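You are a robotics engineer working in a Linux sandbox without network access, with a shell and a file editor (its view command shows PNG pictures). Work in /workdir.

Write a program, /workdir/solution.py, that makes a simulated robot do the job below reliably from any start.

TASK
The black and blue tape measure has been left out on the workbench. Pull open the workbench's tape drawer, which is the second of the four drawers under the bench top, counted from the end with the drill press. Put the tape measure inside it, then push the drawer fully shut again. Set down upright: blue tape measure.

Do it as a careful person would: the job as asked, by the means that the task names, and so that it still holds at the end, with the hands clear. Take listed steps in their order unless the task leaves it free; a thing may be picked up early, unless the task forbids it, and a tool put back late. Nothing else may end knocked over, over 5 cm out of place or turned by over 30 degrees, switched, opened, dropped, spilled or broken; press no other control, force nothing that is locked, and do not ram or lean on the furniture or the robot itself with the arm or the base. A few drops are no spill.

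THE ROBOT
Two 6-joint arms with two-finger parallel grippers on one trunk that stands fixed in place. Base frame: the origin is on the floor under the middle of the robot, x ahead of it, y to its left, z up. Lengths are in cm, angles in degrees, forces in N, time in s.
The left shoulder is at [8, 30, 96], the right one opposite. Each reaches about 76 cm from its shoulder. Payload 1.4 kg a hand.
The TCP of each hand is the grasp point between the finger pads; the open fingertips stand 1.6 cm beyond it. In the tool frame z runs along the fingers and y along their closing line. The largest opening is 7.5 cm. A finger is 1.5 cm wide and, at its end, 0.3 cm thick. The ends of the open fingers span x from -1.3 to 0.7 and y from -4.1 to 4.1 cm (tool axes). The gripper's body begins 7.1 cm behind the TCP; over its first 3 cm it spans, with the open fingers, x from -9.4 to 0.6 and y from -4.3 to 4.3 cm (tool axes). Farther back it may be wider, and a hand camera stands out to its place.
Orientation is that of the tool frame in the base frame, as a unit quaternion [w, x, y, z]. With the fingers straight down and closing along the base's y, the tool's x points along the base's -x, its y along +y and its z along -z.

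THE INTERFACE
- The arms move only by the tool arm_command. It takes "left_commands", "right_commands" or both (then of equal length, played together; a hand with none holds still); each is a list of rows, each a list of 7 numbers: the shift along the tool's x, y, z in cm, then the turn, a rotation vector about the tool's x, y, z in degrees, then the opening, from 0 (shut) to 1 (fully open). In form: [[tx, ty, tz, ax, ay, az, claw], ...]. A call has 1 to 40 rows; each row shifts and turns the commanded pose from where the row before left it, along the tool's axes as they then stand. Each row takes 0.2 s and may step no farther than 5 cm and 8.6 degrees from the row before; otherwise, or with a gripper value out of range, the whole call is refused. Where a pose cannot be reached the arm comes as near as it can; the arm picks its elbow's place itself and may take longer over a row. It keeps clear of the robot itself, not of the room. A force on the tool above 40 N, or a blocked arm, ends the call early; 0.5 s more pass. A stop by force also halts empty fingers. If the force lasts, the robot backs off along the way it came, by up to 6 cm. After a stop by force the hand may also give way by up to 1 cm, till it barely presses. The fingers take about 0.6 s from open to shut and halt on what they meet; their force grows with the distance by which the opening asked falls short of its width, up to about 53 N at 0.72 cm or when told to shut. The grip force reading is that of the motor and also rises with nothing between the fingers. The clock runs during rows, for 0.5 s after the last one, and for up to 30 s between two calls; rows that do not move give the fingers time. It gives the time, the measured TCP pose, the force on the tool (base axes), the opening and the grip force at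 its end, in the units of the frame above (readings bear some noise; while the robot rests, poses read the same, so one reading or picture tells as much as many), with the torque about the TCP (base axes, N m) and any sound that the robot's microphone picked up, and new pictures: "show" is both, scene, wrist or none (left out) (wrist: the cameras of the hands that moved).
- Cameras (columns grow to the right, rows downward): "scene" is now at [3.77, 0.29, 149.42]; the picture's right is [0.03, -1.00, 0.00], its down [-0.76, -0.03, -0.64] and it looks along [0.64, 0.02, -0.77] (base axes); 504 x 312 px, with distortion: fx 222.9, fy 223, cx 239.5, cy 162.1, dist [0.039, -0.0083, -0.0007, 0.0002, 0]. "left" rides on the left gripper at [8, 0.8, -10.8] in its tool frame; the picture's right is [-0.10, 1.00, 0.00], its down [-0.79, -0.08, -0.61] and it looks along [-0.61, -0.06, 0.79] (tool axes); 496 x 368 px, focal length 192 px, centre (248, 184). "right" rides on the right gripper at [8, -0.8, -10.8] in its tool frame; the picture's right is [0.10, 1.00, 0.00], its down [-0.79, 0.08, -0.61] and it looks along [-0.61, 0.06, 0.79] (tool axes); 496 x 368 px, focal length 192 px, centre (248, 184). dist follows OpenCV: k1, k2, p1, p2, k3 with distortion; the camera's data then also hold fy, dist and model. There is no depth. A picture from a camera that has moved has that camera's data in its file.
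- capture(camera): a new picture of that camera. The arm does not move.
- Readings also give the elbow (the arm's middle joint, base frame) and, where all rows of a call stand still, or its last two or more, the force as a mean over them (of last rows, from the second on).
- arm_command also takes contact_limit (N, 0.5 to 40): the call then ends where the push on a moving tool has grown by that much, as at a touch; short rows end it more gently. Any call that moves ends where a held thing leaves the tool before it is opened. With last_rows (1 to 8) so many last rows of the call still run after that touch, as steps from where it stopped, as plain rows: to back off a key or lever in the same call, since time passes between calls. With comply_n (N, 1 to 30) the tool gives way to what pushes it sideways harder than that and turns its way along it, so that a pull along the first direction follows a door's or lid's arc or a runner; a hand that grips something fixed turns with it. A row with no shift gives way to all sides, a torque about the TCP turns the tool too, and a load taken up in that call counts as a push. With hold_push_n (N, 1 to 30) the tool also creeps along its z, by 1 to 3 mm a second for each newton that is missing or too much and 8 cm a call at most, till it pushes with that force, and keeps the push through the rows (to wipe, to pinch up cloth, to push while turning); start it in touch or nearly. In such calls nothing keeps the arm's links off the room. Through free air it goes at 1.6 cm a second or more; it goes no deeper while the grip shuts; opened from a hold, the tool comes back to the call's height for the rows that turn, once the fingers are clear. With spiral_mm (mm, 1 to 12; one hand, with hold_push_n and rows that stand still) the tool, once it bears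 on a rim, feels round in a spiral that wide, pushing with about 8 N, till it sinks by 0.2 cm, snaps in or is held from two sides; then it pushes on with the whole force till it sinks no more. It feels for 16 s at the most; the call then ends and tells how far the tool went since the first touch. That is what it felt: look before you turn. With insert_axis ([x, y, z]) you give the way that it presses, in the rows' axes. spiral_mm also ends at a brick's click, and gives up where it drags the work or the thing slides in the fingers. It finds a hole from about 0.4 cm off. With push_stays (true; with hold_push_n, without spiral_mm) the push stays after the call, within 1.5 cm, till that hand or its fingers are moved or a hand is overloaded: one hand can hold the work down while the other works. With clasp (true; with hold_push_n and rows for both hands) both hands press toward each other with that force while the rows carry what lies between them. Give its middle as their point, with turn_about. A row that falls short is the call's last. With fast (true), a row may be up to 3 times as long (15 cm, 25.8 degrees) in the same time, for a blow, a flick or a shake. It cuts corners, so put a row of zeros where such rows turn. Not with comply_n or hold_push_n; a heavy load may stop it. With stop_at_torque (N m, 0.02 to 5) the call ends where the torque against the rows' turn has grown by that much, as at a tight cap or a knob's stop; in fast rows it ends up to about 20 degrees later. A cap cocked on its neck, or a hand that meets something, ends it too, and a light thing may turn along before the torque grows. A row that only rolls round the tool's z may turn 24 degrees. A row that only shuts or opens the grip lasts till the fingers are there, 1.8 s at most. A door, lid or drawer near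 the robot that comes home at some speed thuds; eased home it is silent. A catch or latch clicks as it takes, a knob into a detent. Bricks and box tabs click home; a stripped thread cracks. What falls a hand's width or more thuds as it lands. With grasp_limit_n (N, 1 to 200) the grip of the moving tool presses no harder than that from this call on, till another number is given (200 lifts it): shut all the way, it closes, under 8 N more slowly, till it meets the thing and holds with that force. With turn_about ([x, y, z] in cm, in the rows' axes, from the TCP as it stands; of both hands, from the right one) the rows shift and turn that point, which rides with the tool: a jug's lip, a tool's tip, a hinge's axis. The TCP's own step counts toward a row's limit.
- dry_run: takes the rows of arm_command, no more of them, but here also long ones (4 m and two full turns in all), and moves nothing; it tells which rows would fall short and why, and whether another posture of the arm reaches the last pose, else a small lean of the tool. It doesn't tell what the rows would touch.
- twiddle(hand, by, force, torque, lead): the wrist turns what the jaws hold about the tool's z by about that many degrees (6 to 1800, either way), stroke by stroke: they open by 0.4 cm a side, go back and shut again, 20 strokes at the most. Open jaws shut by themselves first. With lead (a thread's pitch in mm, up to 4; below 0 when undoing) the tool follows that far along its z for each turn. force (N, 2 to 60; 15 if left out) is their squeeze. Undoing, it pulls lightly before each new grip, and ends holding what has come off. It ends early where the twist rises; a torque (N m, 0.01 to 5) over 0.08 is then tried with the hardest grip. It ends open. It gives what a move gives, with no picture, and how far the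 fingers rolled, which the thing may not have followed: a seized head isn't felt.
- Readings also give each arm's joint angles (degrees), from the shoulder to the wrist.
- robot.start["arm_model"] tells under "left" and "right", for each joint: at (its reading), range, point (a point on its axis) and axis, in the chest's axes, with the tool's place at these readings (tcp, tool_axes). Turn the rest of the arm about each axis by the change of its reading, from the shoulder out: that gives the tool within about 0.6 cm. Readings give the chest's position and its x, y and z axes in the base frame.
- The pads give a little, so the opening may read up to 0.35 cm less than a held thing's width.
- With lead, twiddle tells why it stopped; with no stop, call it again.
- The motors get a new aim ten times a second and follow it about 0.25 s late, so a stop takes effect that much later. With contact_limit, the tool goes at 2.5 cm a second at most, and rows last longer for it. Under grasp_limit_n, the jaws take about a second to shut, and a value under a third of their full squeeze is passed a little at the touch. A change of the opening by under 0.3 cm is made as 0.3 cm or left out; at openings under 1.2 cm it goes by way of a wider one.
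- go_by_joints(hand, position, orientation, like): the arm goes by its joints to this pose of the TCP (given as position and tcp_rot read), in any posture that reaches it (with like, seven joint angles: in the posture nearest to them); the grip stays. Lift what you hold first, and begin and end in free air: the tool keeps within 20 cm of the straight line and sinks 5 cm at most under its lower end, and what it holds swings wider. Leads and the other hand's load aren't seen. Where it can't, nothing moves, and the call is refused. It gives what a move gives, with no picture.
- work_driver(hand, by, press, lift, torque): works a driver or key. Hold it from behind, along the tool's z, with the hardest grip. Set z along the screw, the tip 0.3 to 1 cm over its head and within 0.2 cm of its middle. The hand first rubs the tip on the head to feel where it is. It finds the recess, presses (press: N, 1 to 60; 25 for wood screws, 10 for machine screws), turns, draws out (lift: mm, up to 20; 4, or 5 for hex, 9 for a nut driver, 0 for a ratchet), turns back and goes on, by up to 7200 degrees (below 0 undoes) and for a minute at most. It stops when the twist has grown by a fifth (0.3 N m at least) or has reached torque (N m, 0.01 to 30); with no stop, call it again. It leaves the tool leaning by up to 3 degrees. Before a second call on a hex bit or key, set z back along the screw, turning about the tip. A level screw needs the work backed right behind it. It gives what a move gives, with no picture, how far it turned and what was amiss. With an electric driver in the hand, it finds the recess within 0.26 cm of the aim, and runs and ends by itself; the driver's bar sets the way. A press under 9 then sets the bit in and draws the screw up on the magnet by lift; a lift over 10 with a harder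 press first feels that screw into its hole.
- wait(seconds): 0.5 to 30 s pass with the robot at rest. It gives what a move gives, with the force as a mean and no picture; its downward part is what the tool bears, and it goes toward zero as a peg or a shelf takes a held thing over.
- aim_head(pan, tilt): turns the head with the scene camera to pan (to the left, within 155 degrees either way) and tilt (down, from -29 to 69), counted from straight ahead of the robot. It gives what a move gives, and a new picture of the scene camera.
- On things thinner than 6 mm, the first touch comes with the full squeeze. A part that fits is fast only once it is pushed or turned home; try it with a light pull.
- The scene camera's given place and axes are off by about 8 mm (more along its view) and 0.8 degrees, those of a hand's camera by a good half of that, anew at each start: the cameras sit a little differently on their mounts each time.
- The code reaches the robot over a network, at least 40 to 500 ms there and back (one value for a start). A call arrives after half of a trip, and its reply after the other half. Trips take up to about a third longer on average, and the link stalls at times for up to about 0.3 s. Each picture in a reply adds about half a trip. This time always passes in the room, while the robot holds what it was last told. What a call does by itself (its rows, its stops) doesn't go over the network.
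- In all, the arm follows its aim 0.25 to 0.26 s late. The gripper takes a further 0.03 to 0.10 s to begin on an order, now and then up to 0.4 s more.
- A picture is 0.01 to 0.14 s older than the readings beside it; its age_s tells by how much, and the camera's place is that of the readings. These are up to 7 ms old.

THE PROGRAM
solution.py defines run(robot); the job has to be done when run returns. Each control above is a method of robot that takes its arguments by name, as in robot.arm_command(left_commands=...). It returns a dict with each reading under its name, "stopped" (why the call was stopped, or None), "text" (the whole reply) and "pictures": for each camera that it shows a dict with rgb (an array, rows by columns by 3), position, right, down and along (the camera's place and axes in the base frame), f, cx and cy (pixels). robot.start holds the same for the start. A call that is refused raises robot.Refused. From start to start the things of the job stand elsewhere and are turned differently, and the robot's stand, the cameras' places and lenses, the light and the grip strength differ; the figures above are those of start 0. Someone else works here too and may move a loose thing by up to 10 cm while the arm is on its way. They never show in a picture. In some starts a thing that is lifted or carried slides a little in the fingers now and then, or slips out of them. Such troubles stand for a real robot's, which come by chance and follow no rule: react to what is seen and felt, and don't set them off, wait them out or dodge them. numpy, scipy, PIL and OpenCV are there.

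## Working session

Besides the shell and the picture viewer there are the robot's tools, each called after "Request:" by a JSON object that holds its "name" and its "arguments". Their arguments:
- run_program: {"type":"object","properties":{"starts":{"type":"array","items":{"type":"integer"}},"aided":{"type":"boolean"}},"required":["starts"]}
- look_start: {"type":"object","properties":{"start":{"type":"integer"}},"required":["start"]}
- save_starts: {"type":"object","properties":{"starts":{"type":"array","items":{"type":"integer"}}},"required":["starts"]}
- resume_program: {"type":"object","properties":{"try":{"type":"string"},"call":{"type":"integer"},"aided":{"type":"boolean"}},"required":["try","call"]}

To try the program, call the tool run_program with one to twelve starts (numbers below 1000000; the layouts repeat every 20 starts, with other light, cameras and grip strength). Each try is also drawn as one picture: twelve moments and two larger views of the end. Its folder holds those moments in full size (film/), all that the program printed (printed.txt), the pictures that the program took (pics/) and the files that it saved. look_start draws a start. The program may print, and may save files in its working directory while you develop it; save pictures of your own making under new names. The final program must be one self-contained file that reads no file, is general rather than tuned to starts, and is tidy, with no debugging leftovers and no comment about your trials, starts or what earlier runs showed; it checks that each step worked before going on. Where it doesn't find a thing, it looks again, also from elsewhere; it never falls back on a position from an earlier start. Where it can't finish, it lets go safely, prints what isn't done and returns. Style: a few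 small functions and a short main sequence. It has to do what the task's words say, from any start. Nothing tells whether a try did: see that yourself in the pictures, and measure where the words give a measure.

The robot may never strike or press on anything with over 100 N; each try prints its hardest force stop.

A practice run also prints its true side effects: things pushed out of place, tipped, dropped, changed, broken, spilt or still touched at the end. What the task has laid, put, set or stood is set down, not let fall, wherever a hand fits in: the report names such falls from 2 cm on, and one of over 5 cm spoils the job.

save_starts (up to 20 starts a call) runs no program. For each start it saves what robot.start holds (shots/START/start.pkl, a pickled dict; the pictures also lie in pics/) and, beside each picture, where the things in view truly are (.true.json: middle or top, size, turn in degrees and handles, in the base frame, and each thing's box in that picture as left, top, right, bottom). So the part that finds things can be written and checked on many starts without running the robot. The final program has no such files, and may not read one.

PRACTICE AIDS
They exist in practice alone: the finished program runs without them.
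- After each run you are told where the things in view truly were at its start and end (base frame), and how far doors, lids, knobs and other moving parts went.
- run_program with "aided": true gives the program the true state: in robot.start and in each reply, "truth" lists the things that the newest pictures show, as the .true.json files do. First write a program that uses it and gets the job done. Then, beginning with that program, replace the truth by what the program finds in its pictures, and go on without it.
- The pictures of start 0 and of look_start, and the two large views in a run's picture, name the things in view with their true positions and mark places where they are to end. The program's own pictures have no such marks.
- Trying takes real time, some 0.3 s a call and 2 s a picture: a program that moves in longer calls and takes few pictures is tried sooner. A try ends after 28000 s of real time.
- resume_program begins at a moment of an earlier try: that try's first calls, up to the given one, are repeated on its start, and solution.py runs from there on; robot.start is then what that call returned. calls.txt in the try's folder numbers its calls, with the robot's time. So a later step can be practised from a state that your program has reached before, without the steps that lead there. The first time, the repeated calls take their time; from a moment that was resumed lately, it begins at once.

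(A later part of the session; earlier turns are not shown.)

View /workdir/viz/a.png

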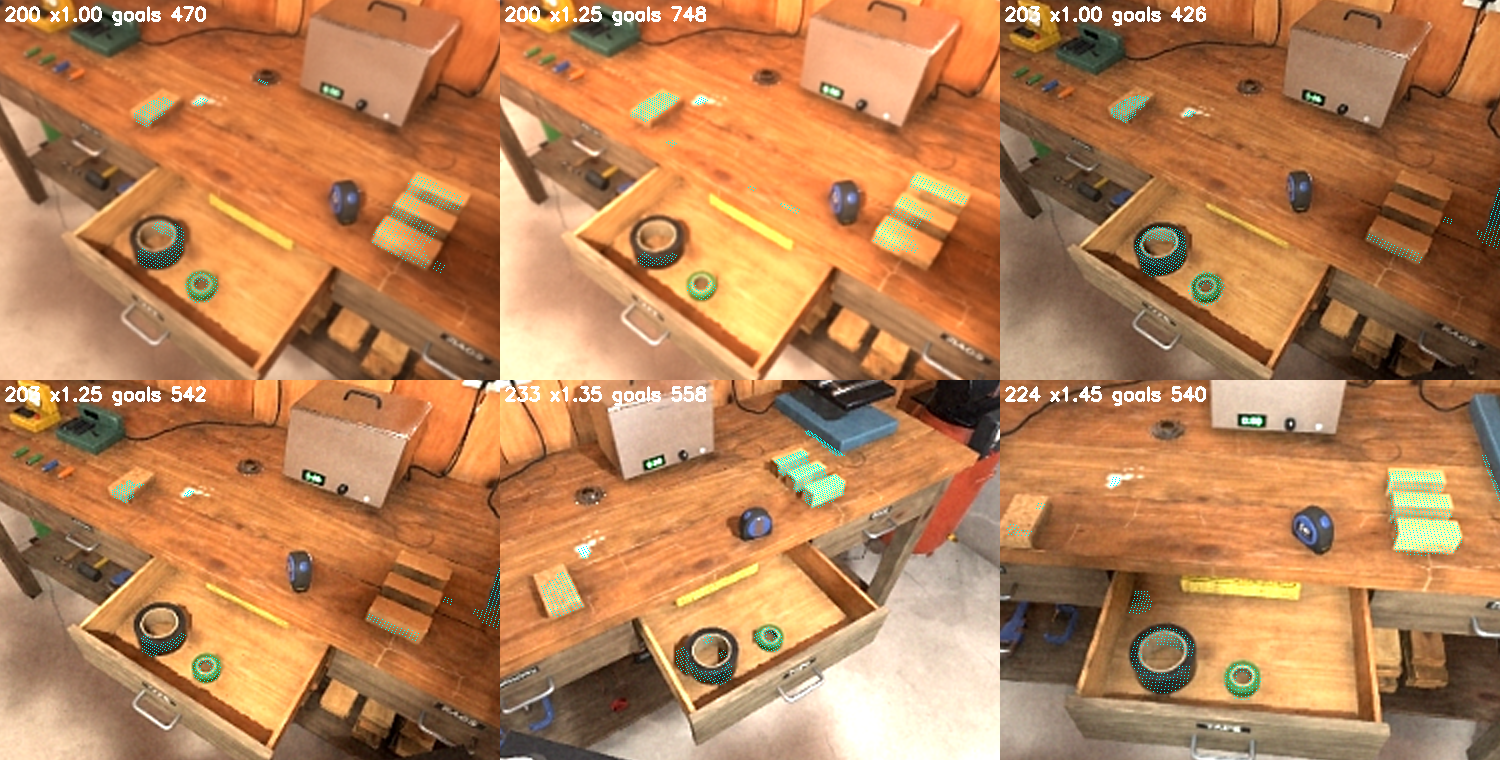

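Request:
{"name": "run_program", "arguments": {"starts": [300,301,302,303,304,305,306,307,308,309,310,313]}}

```text
start 300: the program ran to its end; ended at 150 s after 80 calls; force stops 0; side effects: none; picture: runs/037_start300/film.png
truly, at the start (base frame, cm): tape drawer middle [71.9, -23.5, 77.7], slid to 0.0 (shut 0.0, open 33.0); tape measure middle [51.4, -29.0, 93.3], turned -180.0 degrees; pine block middle [41.4, -37.1, 91.9], turned -135.0 degrees; pine block middle [46.3, -42.1, 91.9], turned -135.0 degrees; pine block middle [51.3, -47.0, 91.9], turned -135.0 degrees; rag drawer middle [38.3, -57.0, 77.7], slid to 0.0 (shut 0.0, open 33.0)
truly, at the end (base frame, cm): tape drawer middle [71.9, -23.5, 77.7], slid to 0.0 (shut 0.0, open 33.0); chuck guard middle [36.1, -61.5, 117.5], turned to 100.0 degrees (shut 0.0, open 100.0); pine block middle [41.4, -37.1, 91.9], turned -135.0 degrees; pine block middle [46.3, -42.1, 91.9], turned -135.0 degrees; pine block middle [51.3, -47.0, 91.9], turned -135.0 degrees; drill quill middle [39.2, -73.2, 120.9], slid to -0.0 (shut 0.0, open 5.5); rag drawer middle [38.3, -57.0, 77.7], slid to 0.0 (shut 0.0, open 33.0)
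truly, parts that move: tape drawer slides from 0 (shut) to 330 (open) mm: 0 at the start, 0 to 269.3 on the way, 0 at the end; rag drawer slides from 0 (shut) to 330 (open) mm: 0 at the start, 0 to 0 on the way, 0 at the end; chuck guard turns from 0 (shut) to 100 (open) degrees: 100 at the start, 100 to 100 on the way, 100 at the end; drill chuck turns from 0 (shut) to 360 (open) degrees: 0 at the start, 0 to 0 on the way, 0 at the end; drill quill slides from 0 (shut) to 55 (open) mm: -0 at the start, -0 to -0 on the way, -0 at the end; drill speed dial turns from 0 (shut) to 120 (open) degrees: 0 at the start, 0 to 0 on the way, 0 at the end; drill switch turns from 0 (shut) to 50 (open) degrees: -0 at the start, -0 to -0 on the way, -0 at the end; ultrasonic bath timer knob turns from 0 (shut) to 270 (open) degrees: 0 at the start, 0 to 0 on the way, 0 at the end
Done: the tape measure stands in the shut drawer.

start 301: the program ran to its end; ended at 143 s after 77 calls; force stops 0; side effects: none; picture: runs/037_start301/film.png
truly, at the start (base frame, cm): tape drawer middle [75.4, -27.0, 77.7], slid to 0.0 (shut 0.0, open 33.0); tape measure middle [55.5, -26.6, 93.3], turned -154.0 degrees; pine block middle [44.9, -40.7, 91.9], turned -135.0 degrees; pine block middle [49.9, -45.6, 91.9], turned -135.0 degrees; pine block middle [54.8, -50.6, 91.9], turned -135.0 degrees; rag drawer middle [41.8, -60.6, 77.7], slid to 0.0 (shut 0.0, open 33.0)
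truly, at the end (base frame, cm): tape drawer middle [75.4, -27.0, 77.7], slid to -0.0 (shut 0.0, open 33.0); chuck guard middle [39.6, -65.1, 117.5], turned to 100.0 degrees (shut 0.0, open 100.0); pine block middle [44.9, -40.7, 91.9], turned -135.0 degrees; pine block middle [49.9, -45.6, 91.9], turned -135.0 degrees; pine block middle [54.8, -50.6, 91.9], turned -135.0 degrees; drill chuck middle [42.8, -76.7, 116.1], turned to 0.0 degrees (shut 0.0, open 360.0); drill quill middle [42.8, -76.7, 120.9], slid to -0.0 (shut 0.0, open 5.5); rag drawer middle [41.8, -60.6, 77.7], slid to 0.0 (shut 0.0, open 33.0)
truly, parts that move: tape drawer slides from 0 (shut) to 330 (open) mm: 0 at the start, 0 to 264 on the way, -0 at the end; rag drawer slides from 0 (shut) to 330 (open) mm: 0 at the start, 0 to 0 on the way, 0 at the end; chuck guard turns from 0 (shut) to 100 (open) degrees: 100 at the start, 100 to 100 on the way, 100 at the end; drill switch turns from 0 (shut) to 50 (open) degrees: -0 at the start, -0 to -0 on the way, -0 at the end; drill quill slides from 0 (shut) to 55 (open) mm: -0 at the start, -0 to -0 on the way, -0 at the end; drill chuck turns from 0 (shut) to 360 (open) degrees: 0 at the start, 0 to 0 on the way, 0 at the end; ultrasonic bath timer knob turns from 0 (shut) to 270 (open) degrees: 0 at the start, 0 to 0 on the way, 0 at the end; ultrasonic bath power button slides from 0 (shut) to 2 (open) mm: -0 at the start, -0 to -0 on the way, -0 at the end
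Done: the tape measure stands in the shut drawer.

start 302: the program ran to its end; ended at 168 s after 76 calls; force stops 0; side effects: none; picture: runs/037_start302/film.png
truly, at the start (base frame, cm): tape drawer middle [75.4, -27.0, 77.7], slid to 0.0 (shut 0.0, open 33.0); tape measure middle [49.9, -30.3, 93.3], turned 23.0 degrees; pine block middle [44.9, -40.7, 91.9], turned -135.0 degrees; pine block middle [49.9, -45.6, 91.9], turned -135.0 degrees; pine block middle [54.8, -50.6, 91.9], turned -135.0 degrees; rag drawer middle [41.8, -60.6, 77.7], slid to 0.0 (shut 0.0, open 33.0)
truly, at the end (base frame, cm): tape drawer middle [75.4, -27.0, 77.7], slid to 0.01 (shut 0.0, open 33.0); pine block middle [44.9, -40.7, 91.9], turned -135.0 degrees; chuck guard middle [39.6, -65.1, 117.5], turned to 100.0 degrees (shut 0.0, open 100.0); pine block middle [49.9, -45.6, 91.9], turned -135.0 degrees; pine block middle [54.8, -50.6, 91.9], turned -135.0 degrees; rag drawer middle [41.8, -60.6, 77.7], slid to 0.0 (shut 0.0, open 33.0); drill quill middle [42.8, -76.7, 120.9], slid to -0.0 (shut 0.0, open 5.5)
truly, parts that move: tape drawer slides from 0 (shut) to 330 (open) mm: 0 at the start, 0 to 267 on the way, 0.1 at the end; rag drawer slides from 0 (shut) to 330 (open) mm: 0 at the start, 0 to 0 on the way, 0 at the end; chuck guard turns from 0 (shut) to 100 (open) degrees: 100 at the start, 100 to 100 on the way, 100 at the end; drill chuck turns from 0 (shut) to 360 (open) degrees: 0 at the start, 0 to 0 on the way, 0 at the end; drill quill slides from 0 (shut) to 55 (open) mm: -0 at the start, -0 to -0 on the way, -0 at the end; drill switch turns from 0 (shut) to 50 (open) degrees: -0 at the start, -0 to -0 on the way,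 -0 at the end; ultrasonic bath timer knob turns from 0 (shut) to 270 (open) degrees: 0 at the start, 0 to 0 on the way, 0 at the end; ultrasonic bath power button slides from 0 (shut) to 2 (open) mm: -0 at the start, -0 to -0 on the way, -0 at the end
Done: the tape measure stands in the shut drawer.

start 303: the program ran to its end; ended at 171 s after 74 calls; force stops 0; side effects: none; picture: runs/037_start303/film.png
truly, at the start (base frame, cm): tape drawer middle [68.4, -27.0, 77.7], slid to 0.0 (shut 0.0, open 33.0); tape measure middle [52.7, -26.5, 93.3], turned 176.0 degrees; pine block middle [37.8, -40.7, 91.9], turned -135.0 degrees; pine block middle [42.8, -45.6, 91.9], turned -135.0 degrees; pine block middle [47.7, -50.6, 91.9], turned -135.0 degrees; rag drawer middle [34.8, -60.6, 77.7], slid to 0.0 (shut 0.0, open 33.0)
truly, at the end (base frame, cm): tape drawer middle [68.4, -27.0, 77.7], slid to -0.0 (shut 0.0, open 33.0); pine block middle [37.8, -40.7, 91.9], turned -135.0 degrees; chuck guard middle [32.6, -65.1, 117.5], turned to 100.0 degrees (shut 0.0, open 100.0); pine block middle [42.8, -45.6, 91.9], turned -135.0 degrees; pine block middle [47.7, -50.6, 91.9], turned -135.0 degrees; drill chuck middle [35.7, -76.7, 116.1], turned to 0.0 degrees (shut 0.0, open 360.0); drill quill middle [35.7, -76.7, 120.9], slid to -0.0 (shut 0.0, open 5.5); rag drawer middle [34.8, -60.6, 77.7], slid to 0.0 (shut 0.0, open 33.0); drill speed dial middle [44.6, -76.3, 129.0], turned to -0.0 degrees (shut 0.0, open 120.0)
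truly, parts that move: tape drawer slides from 0 (shut) to 330 (open) mm: 0 at the start, 0 to 271.7 on the way, -0 at the end; rag drawer slides from 0 (shut) to 330 (open) mm: 0 at the start, 0 to 0 on the way, 0 at the end; chuck guard turns from 0 (shut) to 100 (open) degrees: 100 at the start, 100 to 100 on the way, 100 at the end; drill quill slides from 0 (shut) to 55 (open) mm: -0 at the start, -0 to -0 on the way, -0 at the end; drill speed dial turns from 0 (shut) to 120 (open) degrees: -0 at the start, -0 to -0 on the way, -0 at the end; drill switch turns from 0 (shut) to 50 (open) degrees: -0 at the start, -0 to -0 on the way, -0 at the end; ultrasonic bath timer knob turns from 0 (shut) to 270 (open) degrees: 0 at the start, 0 to 0 on the way, 0 at the end; ultrasonic bath power button slides from 0 (shut) to 2 (open) mm: -0 at the start, -0 to -0 on the way, -0 at the end
Done: the tape measure stands in the shut drawer.

start 304: the program ran to its end; ended at 174 s after 91 calls; force stops 0; side effects: none; picture: runs/037_start304/film.png
truly, at the start (base frame, cm): tape drawer middle [77.4, 4.3, 77.7], slid to 0.0 (shut 0.0, open 33.0); tape measure middle [64.4, -7.9, 93.3], turned -138.0 degrees; pine block middle [65.5, -27.0, 91.9], turned -90.0 degrees; sanding block middle [63.1, 43.0, 91.5], turned -180.0 degrees; pine block middle [72.5, -27.0, 91.9], turned -90.0 degrees; pine block middle [79.5, -27.0, 91.9], turned -90.0 degrees; rechargeable battery middle [65.5, 62.0, 90.7], turned -180.0 degrees; rag drawer middle [77.4, -43.2, 77.7], slid to 0.0 (shut 0.0, open 33.0)
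truly, at the end (base frame, cm): tape drawer middle [77.4, 4.3, 77.7], slid to -0.0 (shut 0.0, open 33.0); sanding block middle [63.1, 43.0, 91.5], turned -180.0 degrees
truly, parts that move: tape drawer slides from 0 (shut) to 330 (open) mm: 0 at the start, 0 to 239.9 on the way, -0 at the end; rag drawer slides from 0 (shut) to 330 (open) mm: 0 at the start, 0 to 0 on the way, 0 at the end; ultrasonic bath timer knob turns from 0 (shut) to 270 (open) degrees: 0 at the start, 0 to 0 on the way, 0 at the end; ultrasonic bath power button slides from 0 (shut) to 2 (open) mm: -0 at the start, -0 to -0 on the way, -0 at the end
the tape measure cannot be reached; looking again
Done: the tape measure stands in the shut drawer.

start 305: the program ran to its end; ended at 143 s after 78 calls; force stops 0; side effects: none; picture: runs/037_start305/film.png
truly, at the start (base frame, cm): tape drawer middle [75.4, -27.0, 77.7], slid to 0.0 (shut 0.0, open 33.0); tape measure middle [52.4, -30.9, 93.3], turned 26.0 degrees; pine block middle [44.9, -40.7, 91.9], turned -135.0 degrees; pine block middle [49.9, -45.6, 91.9], turned -135.0 degrees; pine block middle [54.8, -50.6, 91.9], turned -135.0 degrees; rag drawer middle [41.8, -60.6, 77.7], slid to 0.0 (shut 0.0, open 33.0)
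truly, at the end (base frame, cm): tape drawer middle [75.4, -27.0, 77.7], slid to -0.0 (shut 0.0, open 33.0); chuck guard middle [39.6, -65.1, 117.5], turned to 100.0 degrees (shut 0.0, open 100.0); pine block middle [44.9, -40.7, 91.9], turned -135.0 degrees; pine block middle [49.9, -45.6, 91.9], turned -135.0 degrees; pine block middle [54.8, -50.6, 91.9], turned -135.0 degrees; drill chuck middle [42.8, -76.7, 116.1], turned to 0.0 degrees (shut 0.0, open 360.0); drill quill middle [42.8, -76.7, 120.9], slid to -0.0 (shut 0.0, open 5.5); rag drawer middle [41.8, -60.6, 77.7], slid to 0.0 (shut 0.0, open 33.0)
truly, parts that move: tape drawer slides from 0 (shut) to 330 (open) mm: 0 at the start, 0 to 266.2 on the way, -0 at the end; rag drawer slides from 0 (shut) to 330 (open) mm: 0 at the start, 0 to 0 on the way, 0 at the end; chuck guard turns from 0 (shut) to 100 (open) degrees: 100 at the start, 100 to 100 on the way, 100 at the end; drill chuck turns from 0 (shut) to 360 (open) degrees: 0 at the start, 0 to 0 on the way, 0 at the end; drill quill slides from 0 (shut) to 55 (open) mm: -0 at the start, -0 to -0 on the way, -0 at the end; drill switch turns from 0 (shut) to 50 (open) degrees: -0 at the start, -0 to -0 on the way, -0 at the end; ultrasonic bath timer knob turns from 0 (shut) to 270 (open) degrees: 0 at the start, 0 to 0 on the way, 0 at the end; ultrasonic bath power button slides from 0 (shut) to 2 (open) mm: -0 at the start, -0 to -0 on the way, -0 at the end
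Done: the tape measure stands in the shut drawer.

start 306: the program ran to its end; ended at 159 s after 75 calls; force stops 0; side effects: none; picture: runs/037_start306/film.png
truly, at the start (base frame, cm): tape drawer middle [75.4, -19.9, 77.7], slid to 0.0 (shut 0.0, open 33.0); tape measure middle [51.0, -20.2, 93.3], turned -54.0 degrees; pine block middle [44.9, -33.6, 91.9], turned -135.0 degrees; pine block middle [49.9, -38.5, 91.9], turned -135.0 degrees; pine block middle [54.8, -43.5, 91.9], turned -135.0 degrees; rag drawer middle [41.8, -53.5, 77.7], slid to 0.0 (shut 0.0, open 33.0); chuck guard middle [39.6, -58.0, 117.5], turned to 100.0 degrees (shut 0.0, open 100.0)
truly, at the end (base frame, cm): tape drawer middle [75.4, -19.9, 77.7], slid to 0.03 (shut 0.0, open 33.0); chuck guard middle [39.6, -58.0, 117.5], turned to 100.0 degrees (shut 0.0, open 100.0); pine block middle [44.9, -33.6, 91.9], turned -135.0 degrees; pine block middle [49.9, -38.5, 91.9], turned -135.0 degrees; pine block middle [54.8, -43.5, 91.9], turned -135.0 degrees; drill chuck middle [42.8, -69.7, 116.1], turned to 0.0 degrees (shut 0.0, open 360.0); drill quill middle [42.8, -69.7, 120.9], slid to -0.0 (shut 0.0, open 5.5); rag drawer middle [41.8, -53.5, 77.7], slid to 0.0 (shut 0.0, open 33.0)
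truly, parts that move: tape drawer slides from 0 (shut) to 330 (open) mm: 0 at the start, 0 to 269 on the way, 0.3 at the end; rag drawer slides from 0 (shut) to 330 (open) mm: 0 at the start, 0 to 0 on the way, 0 at the end; chuck guard turns from 0 (shut) to 100 (open) degrees: 100 at the start, 100 to 100 on the way, 100 at the end; drill chuck turns from 0 (shut) to 360 (open) degrees: 0 at the start, 0 to 0 on the way, 0 at the end; drill switch turns from 0 (shut) to 50 (open) degrees: -0 at the start, -0 to -0 on the way, -0 at the end; drill quill slides from 0 (shut) to 55 (open) mm: -0 at the start, -0 to -0 on the way, -0 at the end; drill speed dial turns from 0 (shut) to 120 (open) degrees: 0 at the start, 0 to 0 on the way, 0 at the end; ultrasonic bath timer knob turns from 0 (shut) to 270 (open) degrees: 0 at the start, 0 to 0 on the way, 0 at the end
Done: the tape measure stands in the shut drawer.

start 307: the program ran to its end; ended at 150 s after 79 calls; force stops 0; side effects: none; picture: runs/037_start307/film.png
truly, at the start (base frame, cm): tape drawer middle [71.9, -23.5, 77.7], slid to 0.0 (shut 0.0, open 33.0); tape measure middle [54.9, -22.9, 93.3], turned -12.0 degrees; pine block middle [41.4, -37.1, 91.9], turned -135.0 degrees; pine block middle [46.3, -42.1, 91.9], turned -135.0 degrees; pine block middle [51.3, -47.0, 91.9], turned -135.0 degrees; rag drawer middle [38.3, -57.0, 77.7], slid to 0.0 (shut 0.0, open 33.0)
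truly, at the end (base frame, cm): tape drawer middle [71.9, -23.5, 77.7], slid to -0.0 (shut 0.0, open 33.0); pine block middle [41.4, -37.1, 91.9], turned -135.0 degrees; chuck guard middle [36.1, -61.5, 117.5], turned to 100.0 degrees (shut 0.0, open 100.0); pine block middle [46.3, -42.1, 91.9], turned -135.0 degrees; pine block middle [51.3, -47.0, 91.9], turned -135.0 degrees; drill chuck middle [39.2, -73.2, 116.1], turned to 0.0 degrees (shut 0.0, open 360.0); rag drawer middle [38.3, -57.0, 77.7], slid to 0.0 (shut 0.0, open 33.0); drill quill middle [39.2, -73.2, 120.9], slid to -0.0 (shut 0.0, open 5.5)
truly, parts that move: tape drawer slides from 0 (shut) to 330 (open) mm: 0 at the start, 0 to 261.6 on the way, -0 at the end; rag drawer slides from 0 (shut) to 330 (open) mm: 0 at the start, 0 to 0 on the way, 0 at the end; chuck guard turns from 0 (shut) to 100 (open) degrees: 100 at the start, 100 to 100 on the way, 100 at the end; drill chuck turns from 0 (shut) to 360 (open) degrees: 0 at the start, 0 to 0 on the way, 0 at the end; drill switch turns from 0 (shut) to 50 (open) degrees: -0 at the start, -0 to -0 on the way, -0 at the end; drill quill slides from 0 (shut) to 55 (open) mm: -0 at the start, -0 to -0 on the way, -0 at the end; drill speed dial turns from 0 (shut) to 120 (open) degrees: 0 at the start, 0 to 0 on the way, 0 at the end; ultrasonic bath timer knob turns from 0 (shut) to 270 (open) degrees: 0 at the start, 0 to 0 on the way, 0 at the end
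Done: the tape measure stands in the shut drawer.

start 308: the program ran to its end; ended at 163 s after 76 calls; force stops 0; side effects: none; picture: runs/037_start308/film.png
truly, at the start (base frame, cm): tape drawer middle [71.9, -23.5, 77.7], slid to 0.0 (shut 0.0, open 33.0); tape measure middle [50.4, -27.4, 93.3], turned 136.0 degrees; pine block middle [41.4, -37.1, 91.9], turned -135.0 degrees; pine block middle [46.3, -42.1, 91.9], turned -135.0 degrees; pine block middle [51.3, -47.0, 91.9], turned -135.0 degrees; rag drawer middle [38.3, -57.0, 77.7], slid to 0.0 (shut 0.0, open 33.0)
truly, at the end (base frame, cm): tape drawer middle [71.9, -23.5, 77.7], slid to -0.0 (shut 0.0, open 33.0); chuck guard middle [36.1, -61.5, 117.5], turned to 100.0 degrees (shut 0.0, open 100.0); pine block middle [41.4, -37.1, 91.9], turned -135.0 degrees; pine block middle [46.3, -42.1, 91.9], turned -135.0 degrees; pine block middle [51.3, -47.0, 91.9], turned -135.0 degrees; drill quill middle [39.2, -73.2, 120.9], slid to -0.0 (shut 0.0, open 5.5); rag drawer middle [38.3, -57.0, 77.7], slid to 0.0 (shut 0.0, open 33.0)
truly, parts that move: tape drawer slides from 0 (shut) to 330 (open) mm: 0 at the start, 0 to 266.7 on the way, -0 at the end; rag drawer slides from 0 (shut) to 330 (open) mm: 0 at the start, 0 to 0 on the way, 0 at the end; drill quill slides from 0 (shut) to 55 (open) mm: -0 at the start, -0 to -0 on the way, -0 at the end; drill switch turns from 0 (shut) to 50 (open) degrees: -0 at the start, -0 to -0 on the way, -0 at the end; drill speed dial turns from 0 (shut) to 120 (open) degrees: -0 at the start, -0 to -0 on the way, -0 at the end; chuck guard turns from 0 (shut) to 100 (open) degrees: 100 at the start, 100 to 100 on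 the way, 100 at the end; ultrasonic bath timer knob turns from 0 (shut) to 270 (open) degrees: 0 at the start, 0 to 0 on the way, 0 at the end; ultrasonic bath power button slides from 0 (shut) to 2 (open) mm: -0 at the start, -0 to -0 on the way, -0 at the end
Done: the tape measure stands in the shut drawer.

start 309: the program ran to its end; ended at 157 s after 76 calls; force stops 0; side effects: none; picture: runs/037_start309/film.png
truly, at the start (base frame, cm): tape drawer middle [71.9, -23.5, 77.7], slid to 0.0 (shut 0.0, open 33.0); tape measure middle [56.3, -21.2, 93.3], turned -52.0 degrees; pine block middle [41.4, -37.1, 91.9], turned -135.0 degrees; pine block middle [46.3, -42.1, 91.9], turned -135.0 degrees; pine block middle [51.3, -47.0, 91.9], turned -135.0 degrees; rag drawer middle [38.3, -57.0, 77.7], slid to 0.0 (shut 0.0, open 33.0)
truly, at the end (base frame, cm): tape drawer middle [71.9, -23.5, 77.7], slid to -0.0 (shut 0.0, open 33.0); pine block middle [41.4, -37.1, 91.9], turned -135.0 degrees; pine block middle [46.3, -42.1, 91.9], turned -135.0 degrees; pine block middle [51.3, -47.0, 91.9], turned -135.0 degrees; drill quill middle [39.2, -73.2, 120.9], slid to -0.0 (shut 0.0, open 5.5); rag drawer middle [38.3, -57.0, 77.7], slid to 0.0 (shut 0.0, open 33.0)
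truly, parts that move: tape drawer slides from 0 (shut) to 330 (open) mm: 0 at the start, 0 to 266.7 on the way, -0 at the end; rag drawer slides from 0 (shut) to 330 (open) mm: 0 at the start, 0 to 0 on the way, 0 at the end; drill quill slides from 0 (shut) to 55 (open) mm: -0 at the start, -0 to -0 on the way, -0 at the end; drill switch turns from 0 (shut) to 50 (open) degrees: -0 at the start, -0 to -0 on the way, -0 at the end; drill speed dial turns from 0 (shut) to 120 (open) degrees: 0 at the start, 0 to 0 on the way, 0 at the end; chuck guard turns from 0 (shut) to 100 (open) degrees: 100 at the start, 100 to 100 on the way, 100 at the end; ultrasonic bath timer knob turns from 0 (shut) to 270 (open) degrees: 0 at the start, 0 to 0 on the way, 0 at the end; drill chuck turns from 0 (shut) to 360 (open) degrees: 0 at the start, 0 to 0 on the way, 0 at the end
Done: the tape measure stands in the shut drawer.

start 310: the program ran to its end; ended at 142 s after 77 calls; force stops 0; side effects: none; picture: runs/037_start310/film.png
truly, at the start (base frame, cm): tape drawer middle [71.9, -23.5, 77.7], slid to 0.0 (shut 0.0, open 33.0); tape measure middle [52.7, -25.5, 93.3], turned -71.0 degrees; pine block middle [41.4, -37.1, 91.9], turned -135.0 degrees; pine block middle [46.3, -42.1, 91.9], turned -135.0 degrees; pine block middle [51.3, -47.0, 91.9], turned -135.0 degrees; rag drawer middle [38.3, -57.0, 77.7], slid to 0.0 (shut 0.0, open 33.0)
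truly, at the end (base frame, cm): tape drawer middle [71.9, -23.5, 77.7], slid to -0.0 (shut 0.0, open 33.0); chuck guard middle [36.1, -61.5, 117.5], turned to 100.0 degrees (shut 0.0, open 100.0); pine block middle [41.4, -37.1, 91.9], turned -135.0 degrees; pine block middle [46.3, -42.1, 91.9], turned -135.0 degrees; pine block middle [51.3, -47.0, 91.9], turned -135.0 degrees; drill quill middle [39.2, -73.2, 120.9], slid to -0.0 (shut 0.0, open 5.5); rag drawer middle [38.3, -57.0, 77.7], slid to 0.0 (shut 0.0, open 33.0); drill speed dial middle [48.1, -72.8, 129.0], turned to -0.0 degrees (shut 0.0, open 120.0)
truly, parts that move: tape drawer slides from 0 (shut) to 330 (open) mm: 0 at the start, 0 to 259.2 on the way, -0 at the end; rag drawer slides from 0 (shut) to 330 (open) mm: 0 at the start, 0 to 0 on the way, 0 at the end; chuck guard turns from 0 (shut) to 100 (open) degrees: 100 at the start, 100 to 100 on the way, 100 at the end; drill chuck turns from 0 (shut) to 360 (open) degrees: 0 at the start, 0 to 0 on the way, 0 at the end; drill quill slides from 0 (shut) to 55 (open) mm: -0 at the start, -0 to -0 on the way, -0 at the end; drill switch turns from 0 (shut) to 50 (open) degrees: -0 at the start, -0 to -0 on the way, -0 at the end; drill speed dial turns from 0 (shut) to 120 (open) degrees: -0 at the start, -0 to -0 on the way, -0 at the end; ultrasonic bath timer knob turns from 0 (shut) to 270 (open) degrees: 0 at the start, 0 to 0 on the way, 0 at the end
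Done: the tape measure stands in the shut drawer.

start 313: the program ran to its end; ended at 151 s after 75 calls; force stops 0; side effects: none; picture: runs/037_start313/film.png
truly, at the start (base frame, cm): tape drawer middle [73.0, 29.5, 77.7], slid to 0.0 (shut 0.0, open 33.0); tape measure middle [69.0, 12.6, 93.3], turned 124.0 degrees; sanding block middle [41.7, 46.7, 91.5], turned -135.0 degrees; wrench drawer middle [39.4, 63.1, 77.7], slid to 0.0 (shut 0.0, open 33.0)
truly, at the end (base frame, cm): tape drawer middle [73.0, 29.5, 77.7], slid to -0.0 (shut 0.0, open 33.0); tape measure middle [79.2, 15.8, 78.7], turned 105.0 degrees; sanding block middle [41.7, 46.7, 91.5], turned -135.0 degrees; rechargeable battery middle [23.7, 61.9, 90.7], turned -135.0 degrees; rechargeable battery middle [19.4, 66.1, 90.7], turned -135.0 degrees; wrench drawer middle [39.4, 63.1, 77.7], slid to 0.0 (shut 0.0, open 33.0); battery charger middle [30.4, 79.9, 93.2], turned -45.0 degrees
truly, parts that move: tape drawer slides from 0 (shut) to 330 (open) mm: 0 at the start, 0 to 262 on the way, -0 at the end; wrench drawer slides from 0 (shut) to 330 (open) mm: 0 at the start, 0 to 0 on the way, 0 at the end; charger switch turns from 0 (shut) to 50 (open) degrees: -0 at the start, -0 to -0 on the way, -0 at the end; ultrasonic bath timer knob turns from 0 (shut) to 270 (open) degrees: 0 at the start, 0 to 0 on the way, 0 at the end; ultrasonic bath power button slides from 0 (shut) to 2 (open) mm: -0 at the start, -0 to -0 on the way, -0 at the end; rag drawer slides from 0 (shut) to 330 (open) mm: 0 at the start, 0 to 0 on the way, 0 at the end
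Done: the tape measure stands in the shut drawer.
```

```bash
cd /workdir && cmp solution.py final_v2.py && cmp solution.py runs/037_start313/solution.py && echo "solution.py is the tested file"; cat > dev/sheet3.py <<'E'
import glob,sys,numpy as np,cv2
from PIL import Image
tiles=[]
for d in sorted(glob.glob('runs/%s_*'%sys.argv[1])):
    f=sorted(glob.glob(d+'/pics/*_scene.png'))[-1]; rgb=np.array(Image.open(f).convert('RGB'))
    t=cv2.resize(rgb[125:235,185:315],(390,330),interpolation=cv2.INTER_CUBIC); t=np.uint8(255*(t/255)**.8)
    cv2.putText(t,d.split('start')[1],(4,20),0,.7,(255,255,0),2); tiles.append(t)
Image.fromarray(np.vstack([np.hstack(tiles[i:i+4]) for i in range(0,12,4)])).save('viz/final_sheet3.png')
E
python dev/sheet3.py 037; cat runs/037_start304/printed.txt; ls runs/037_start304/pics/*.png | xargs -n1 basename | tr '\n' ' '
```

```text
solution.py is the tested file
the tape measure cannot be reached; looking again
Done: the tape measure stands in the shut drawer.
000_left.png 000_right.png 000_scene.png 002_left.png 005_right.png 006_scene.png 007_scene.png 008_scene.png 009_scene.png 013_left.png 015_left.png 033_left.png 036_scene.png 037_scene.png 040_right.png 043_scene.png 046_right.png 051_right.png 053_right.png 055_right.png 087_scene.png 091_left.png 113_left.png 
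```

View /workdir/viz/final_sheet3.png

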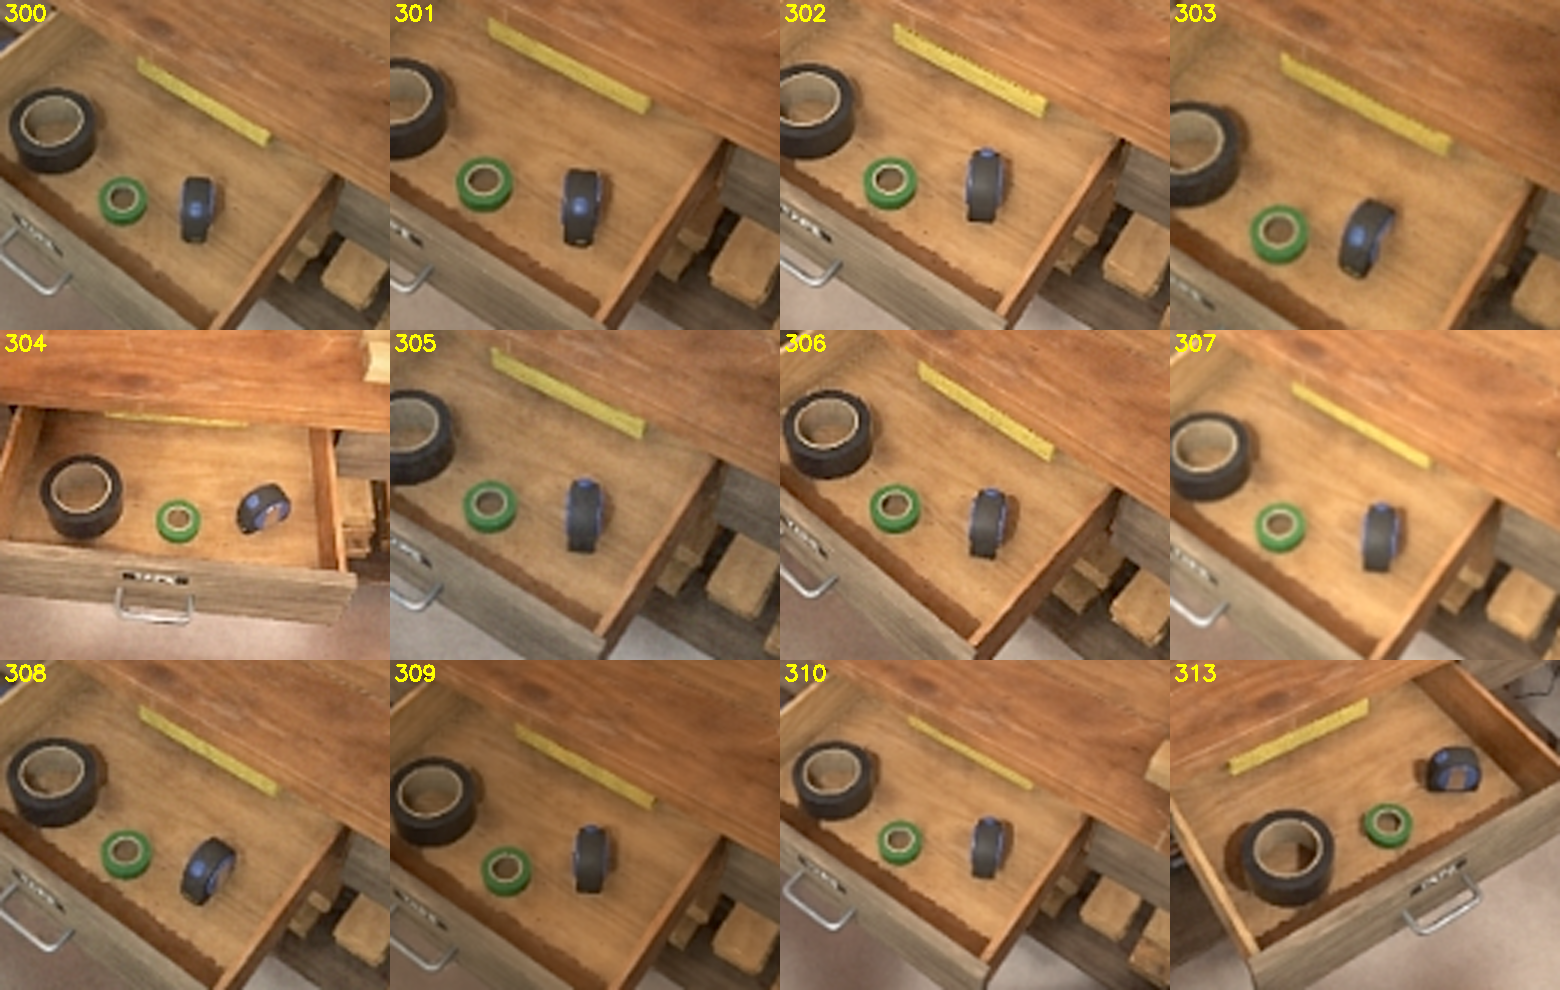

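View /workdir/runs/037_start304/film.png

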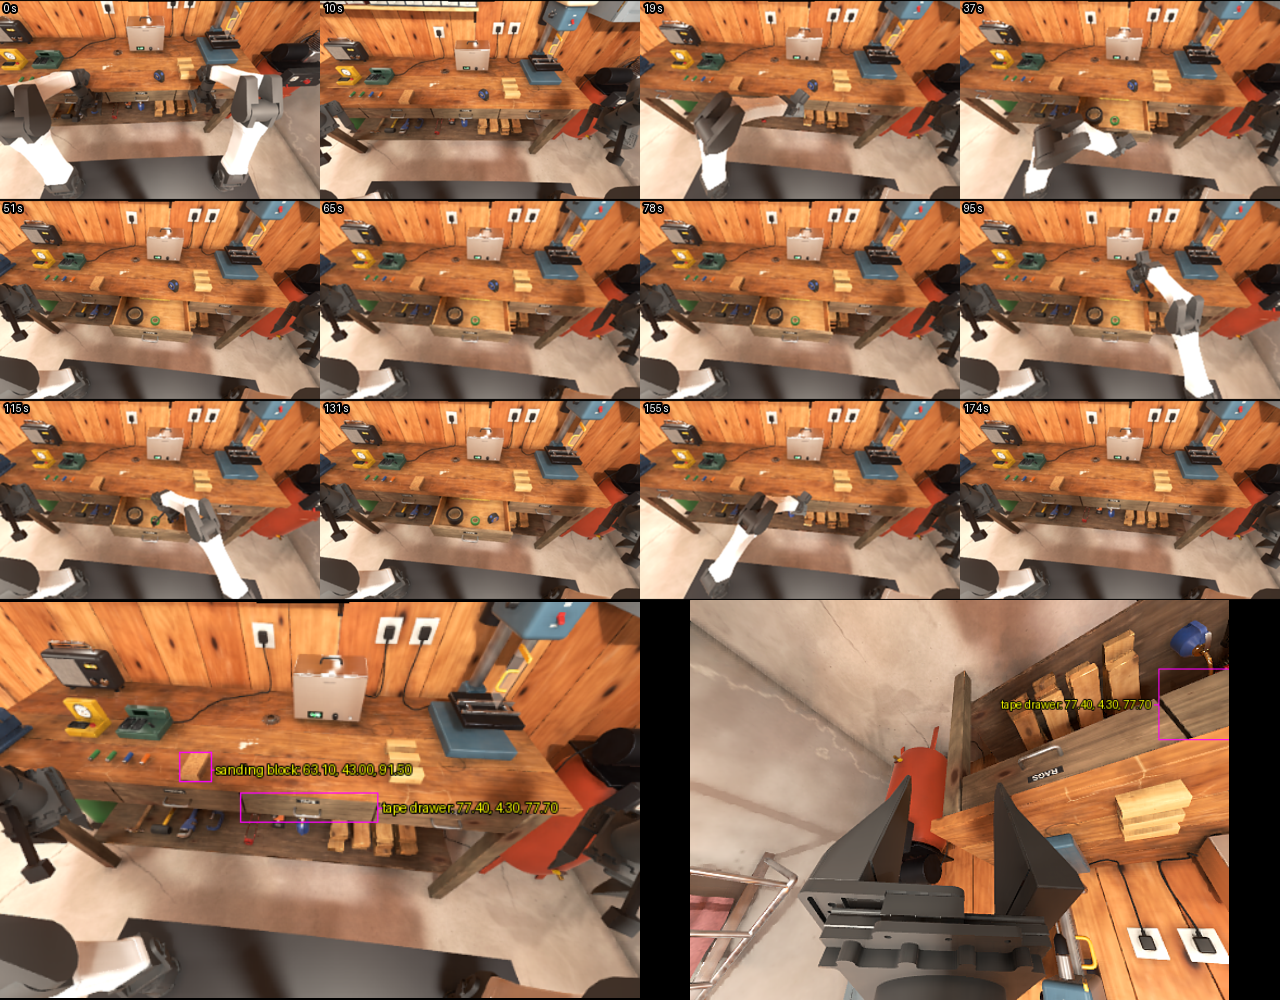

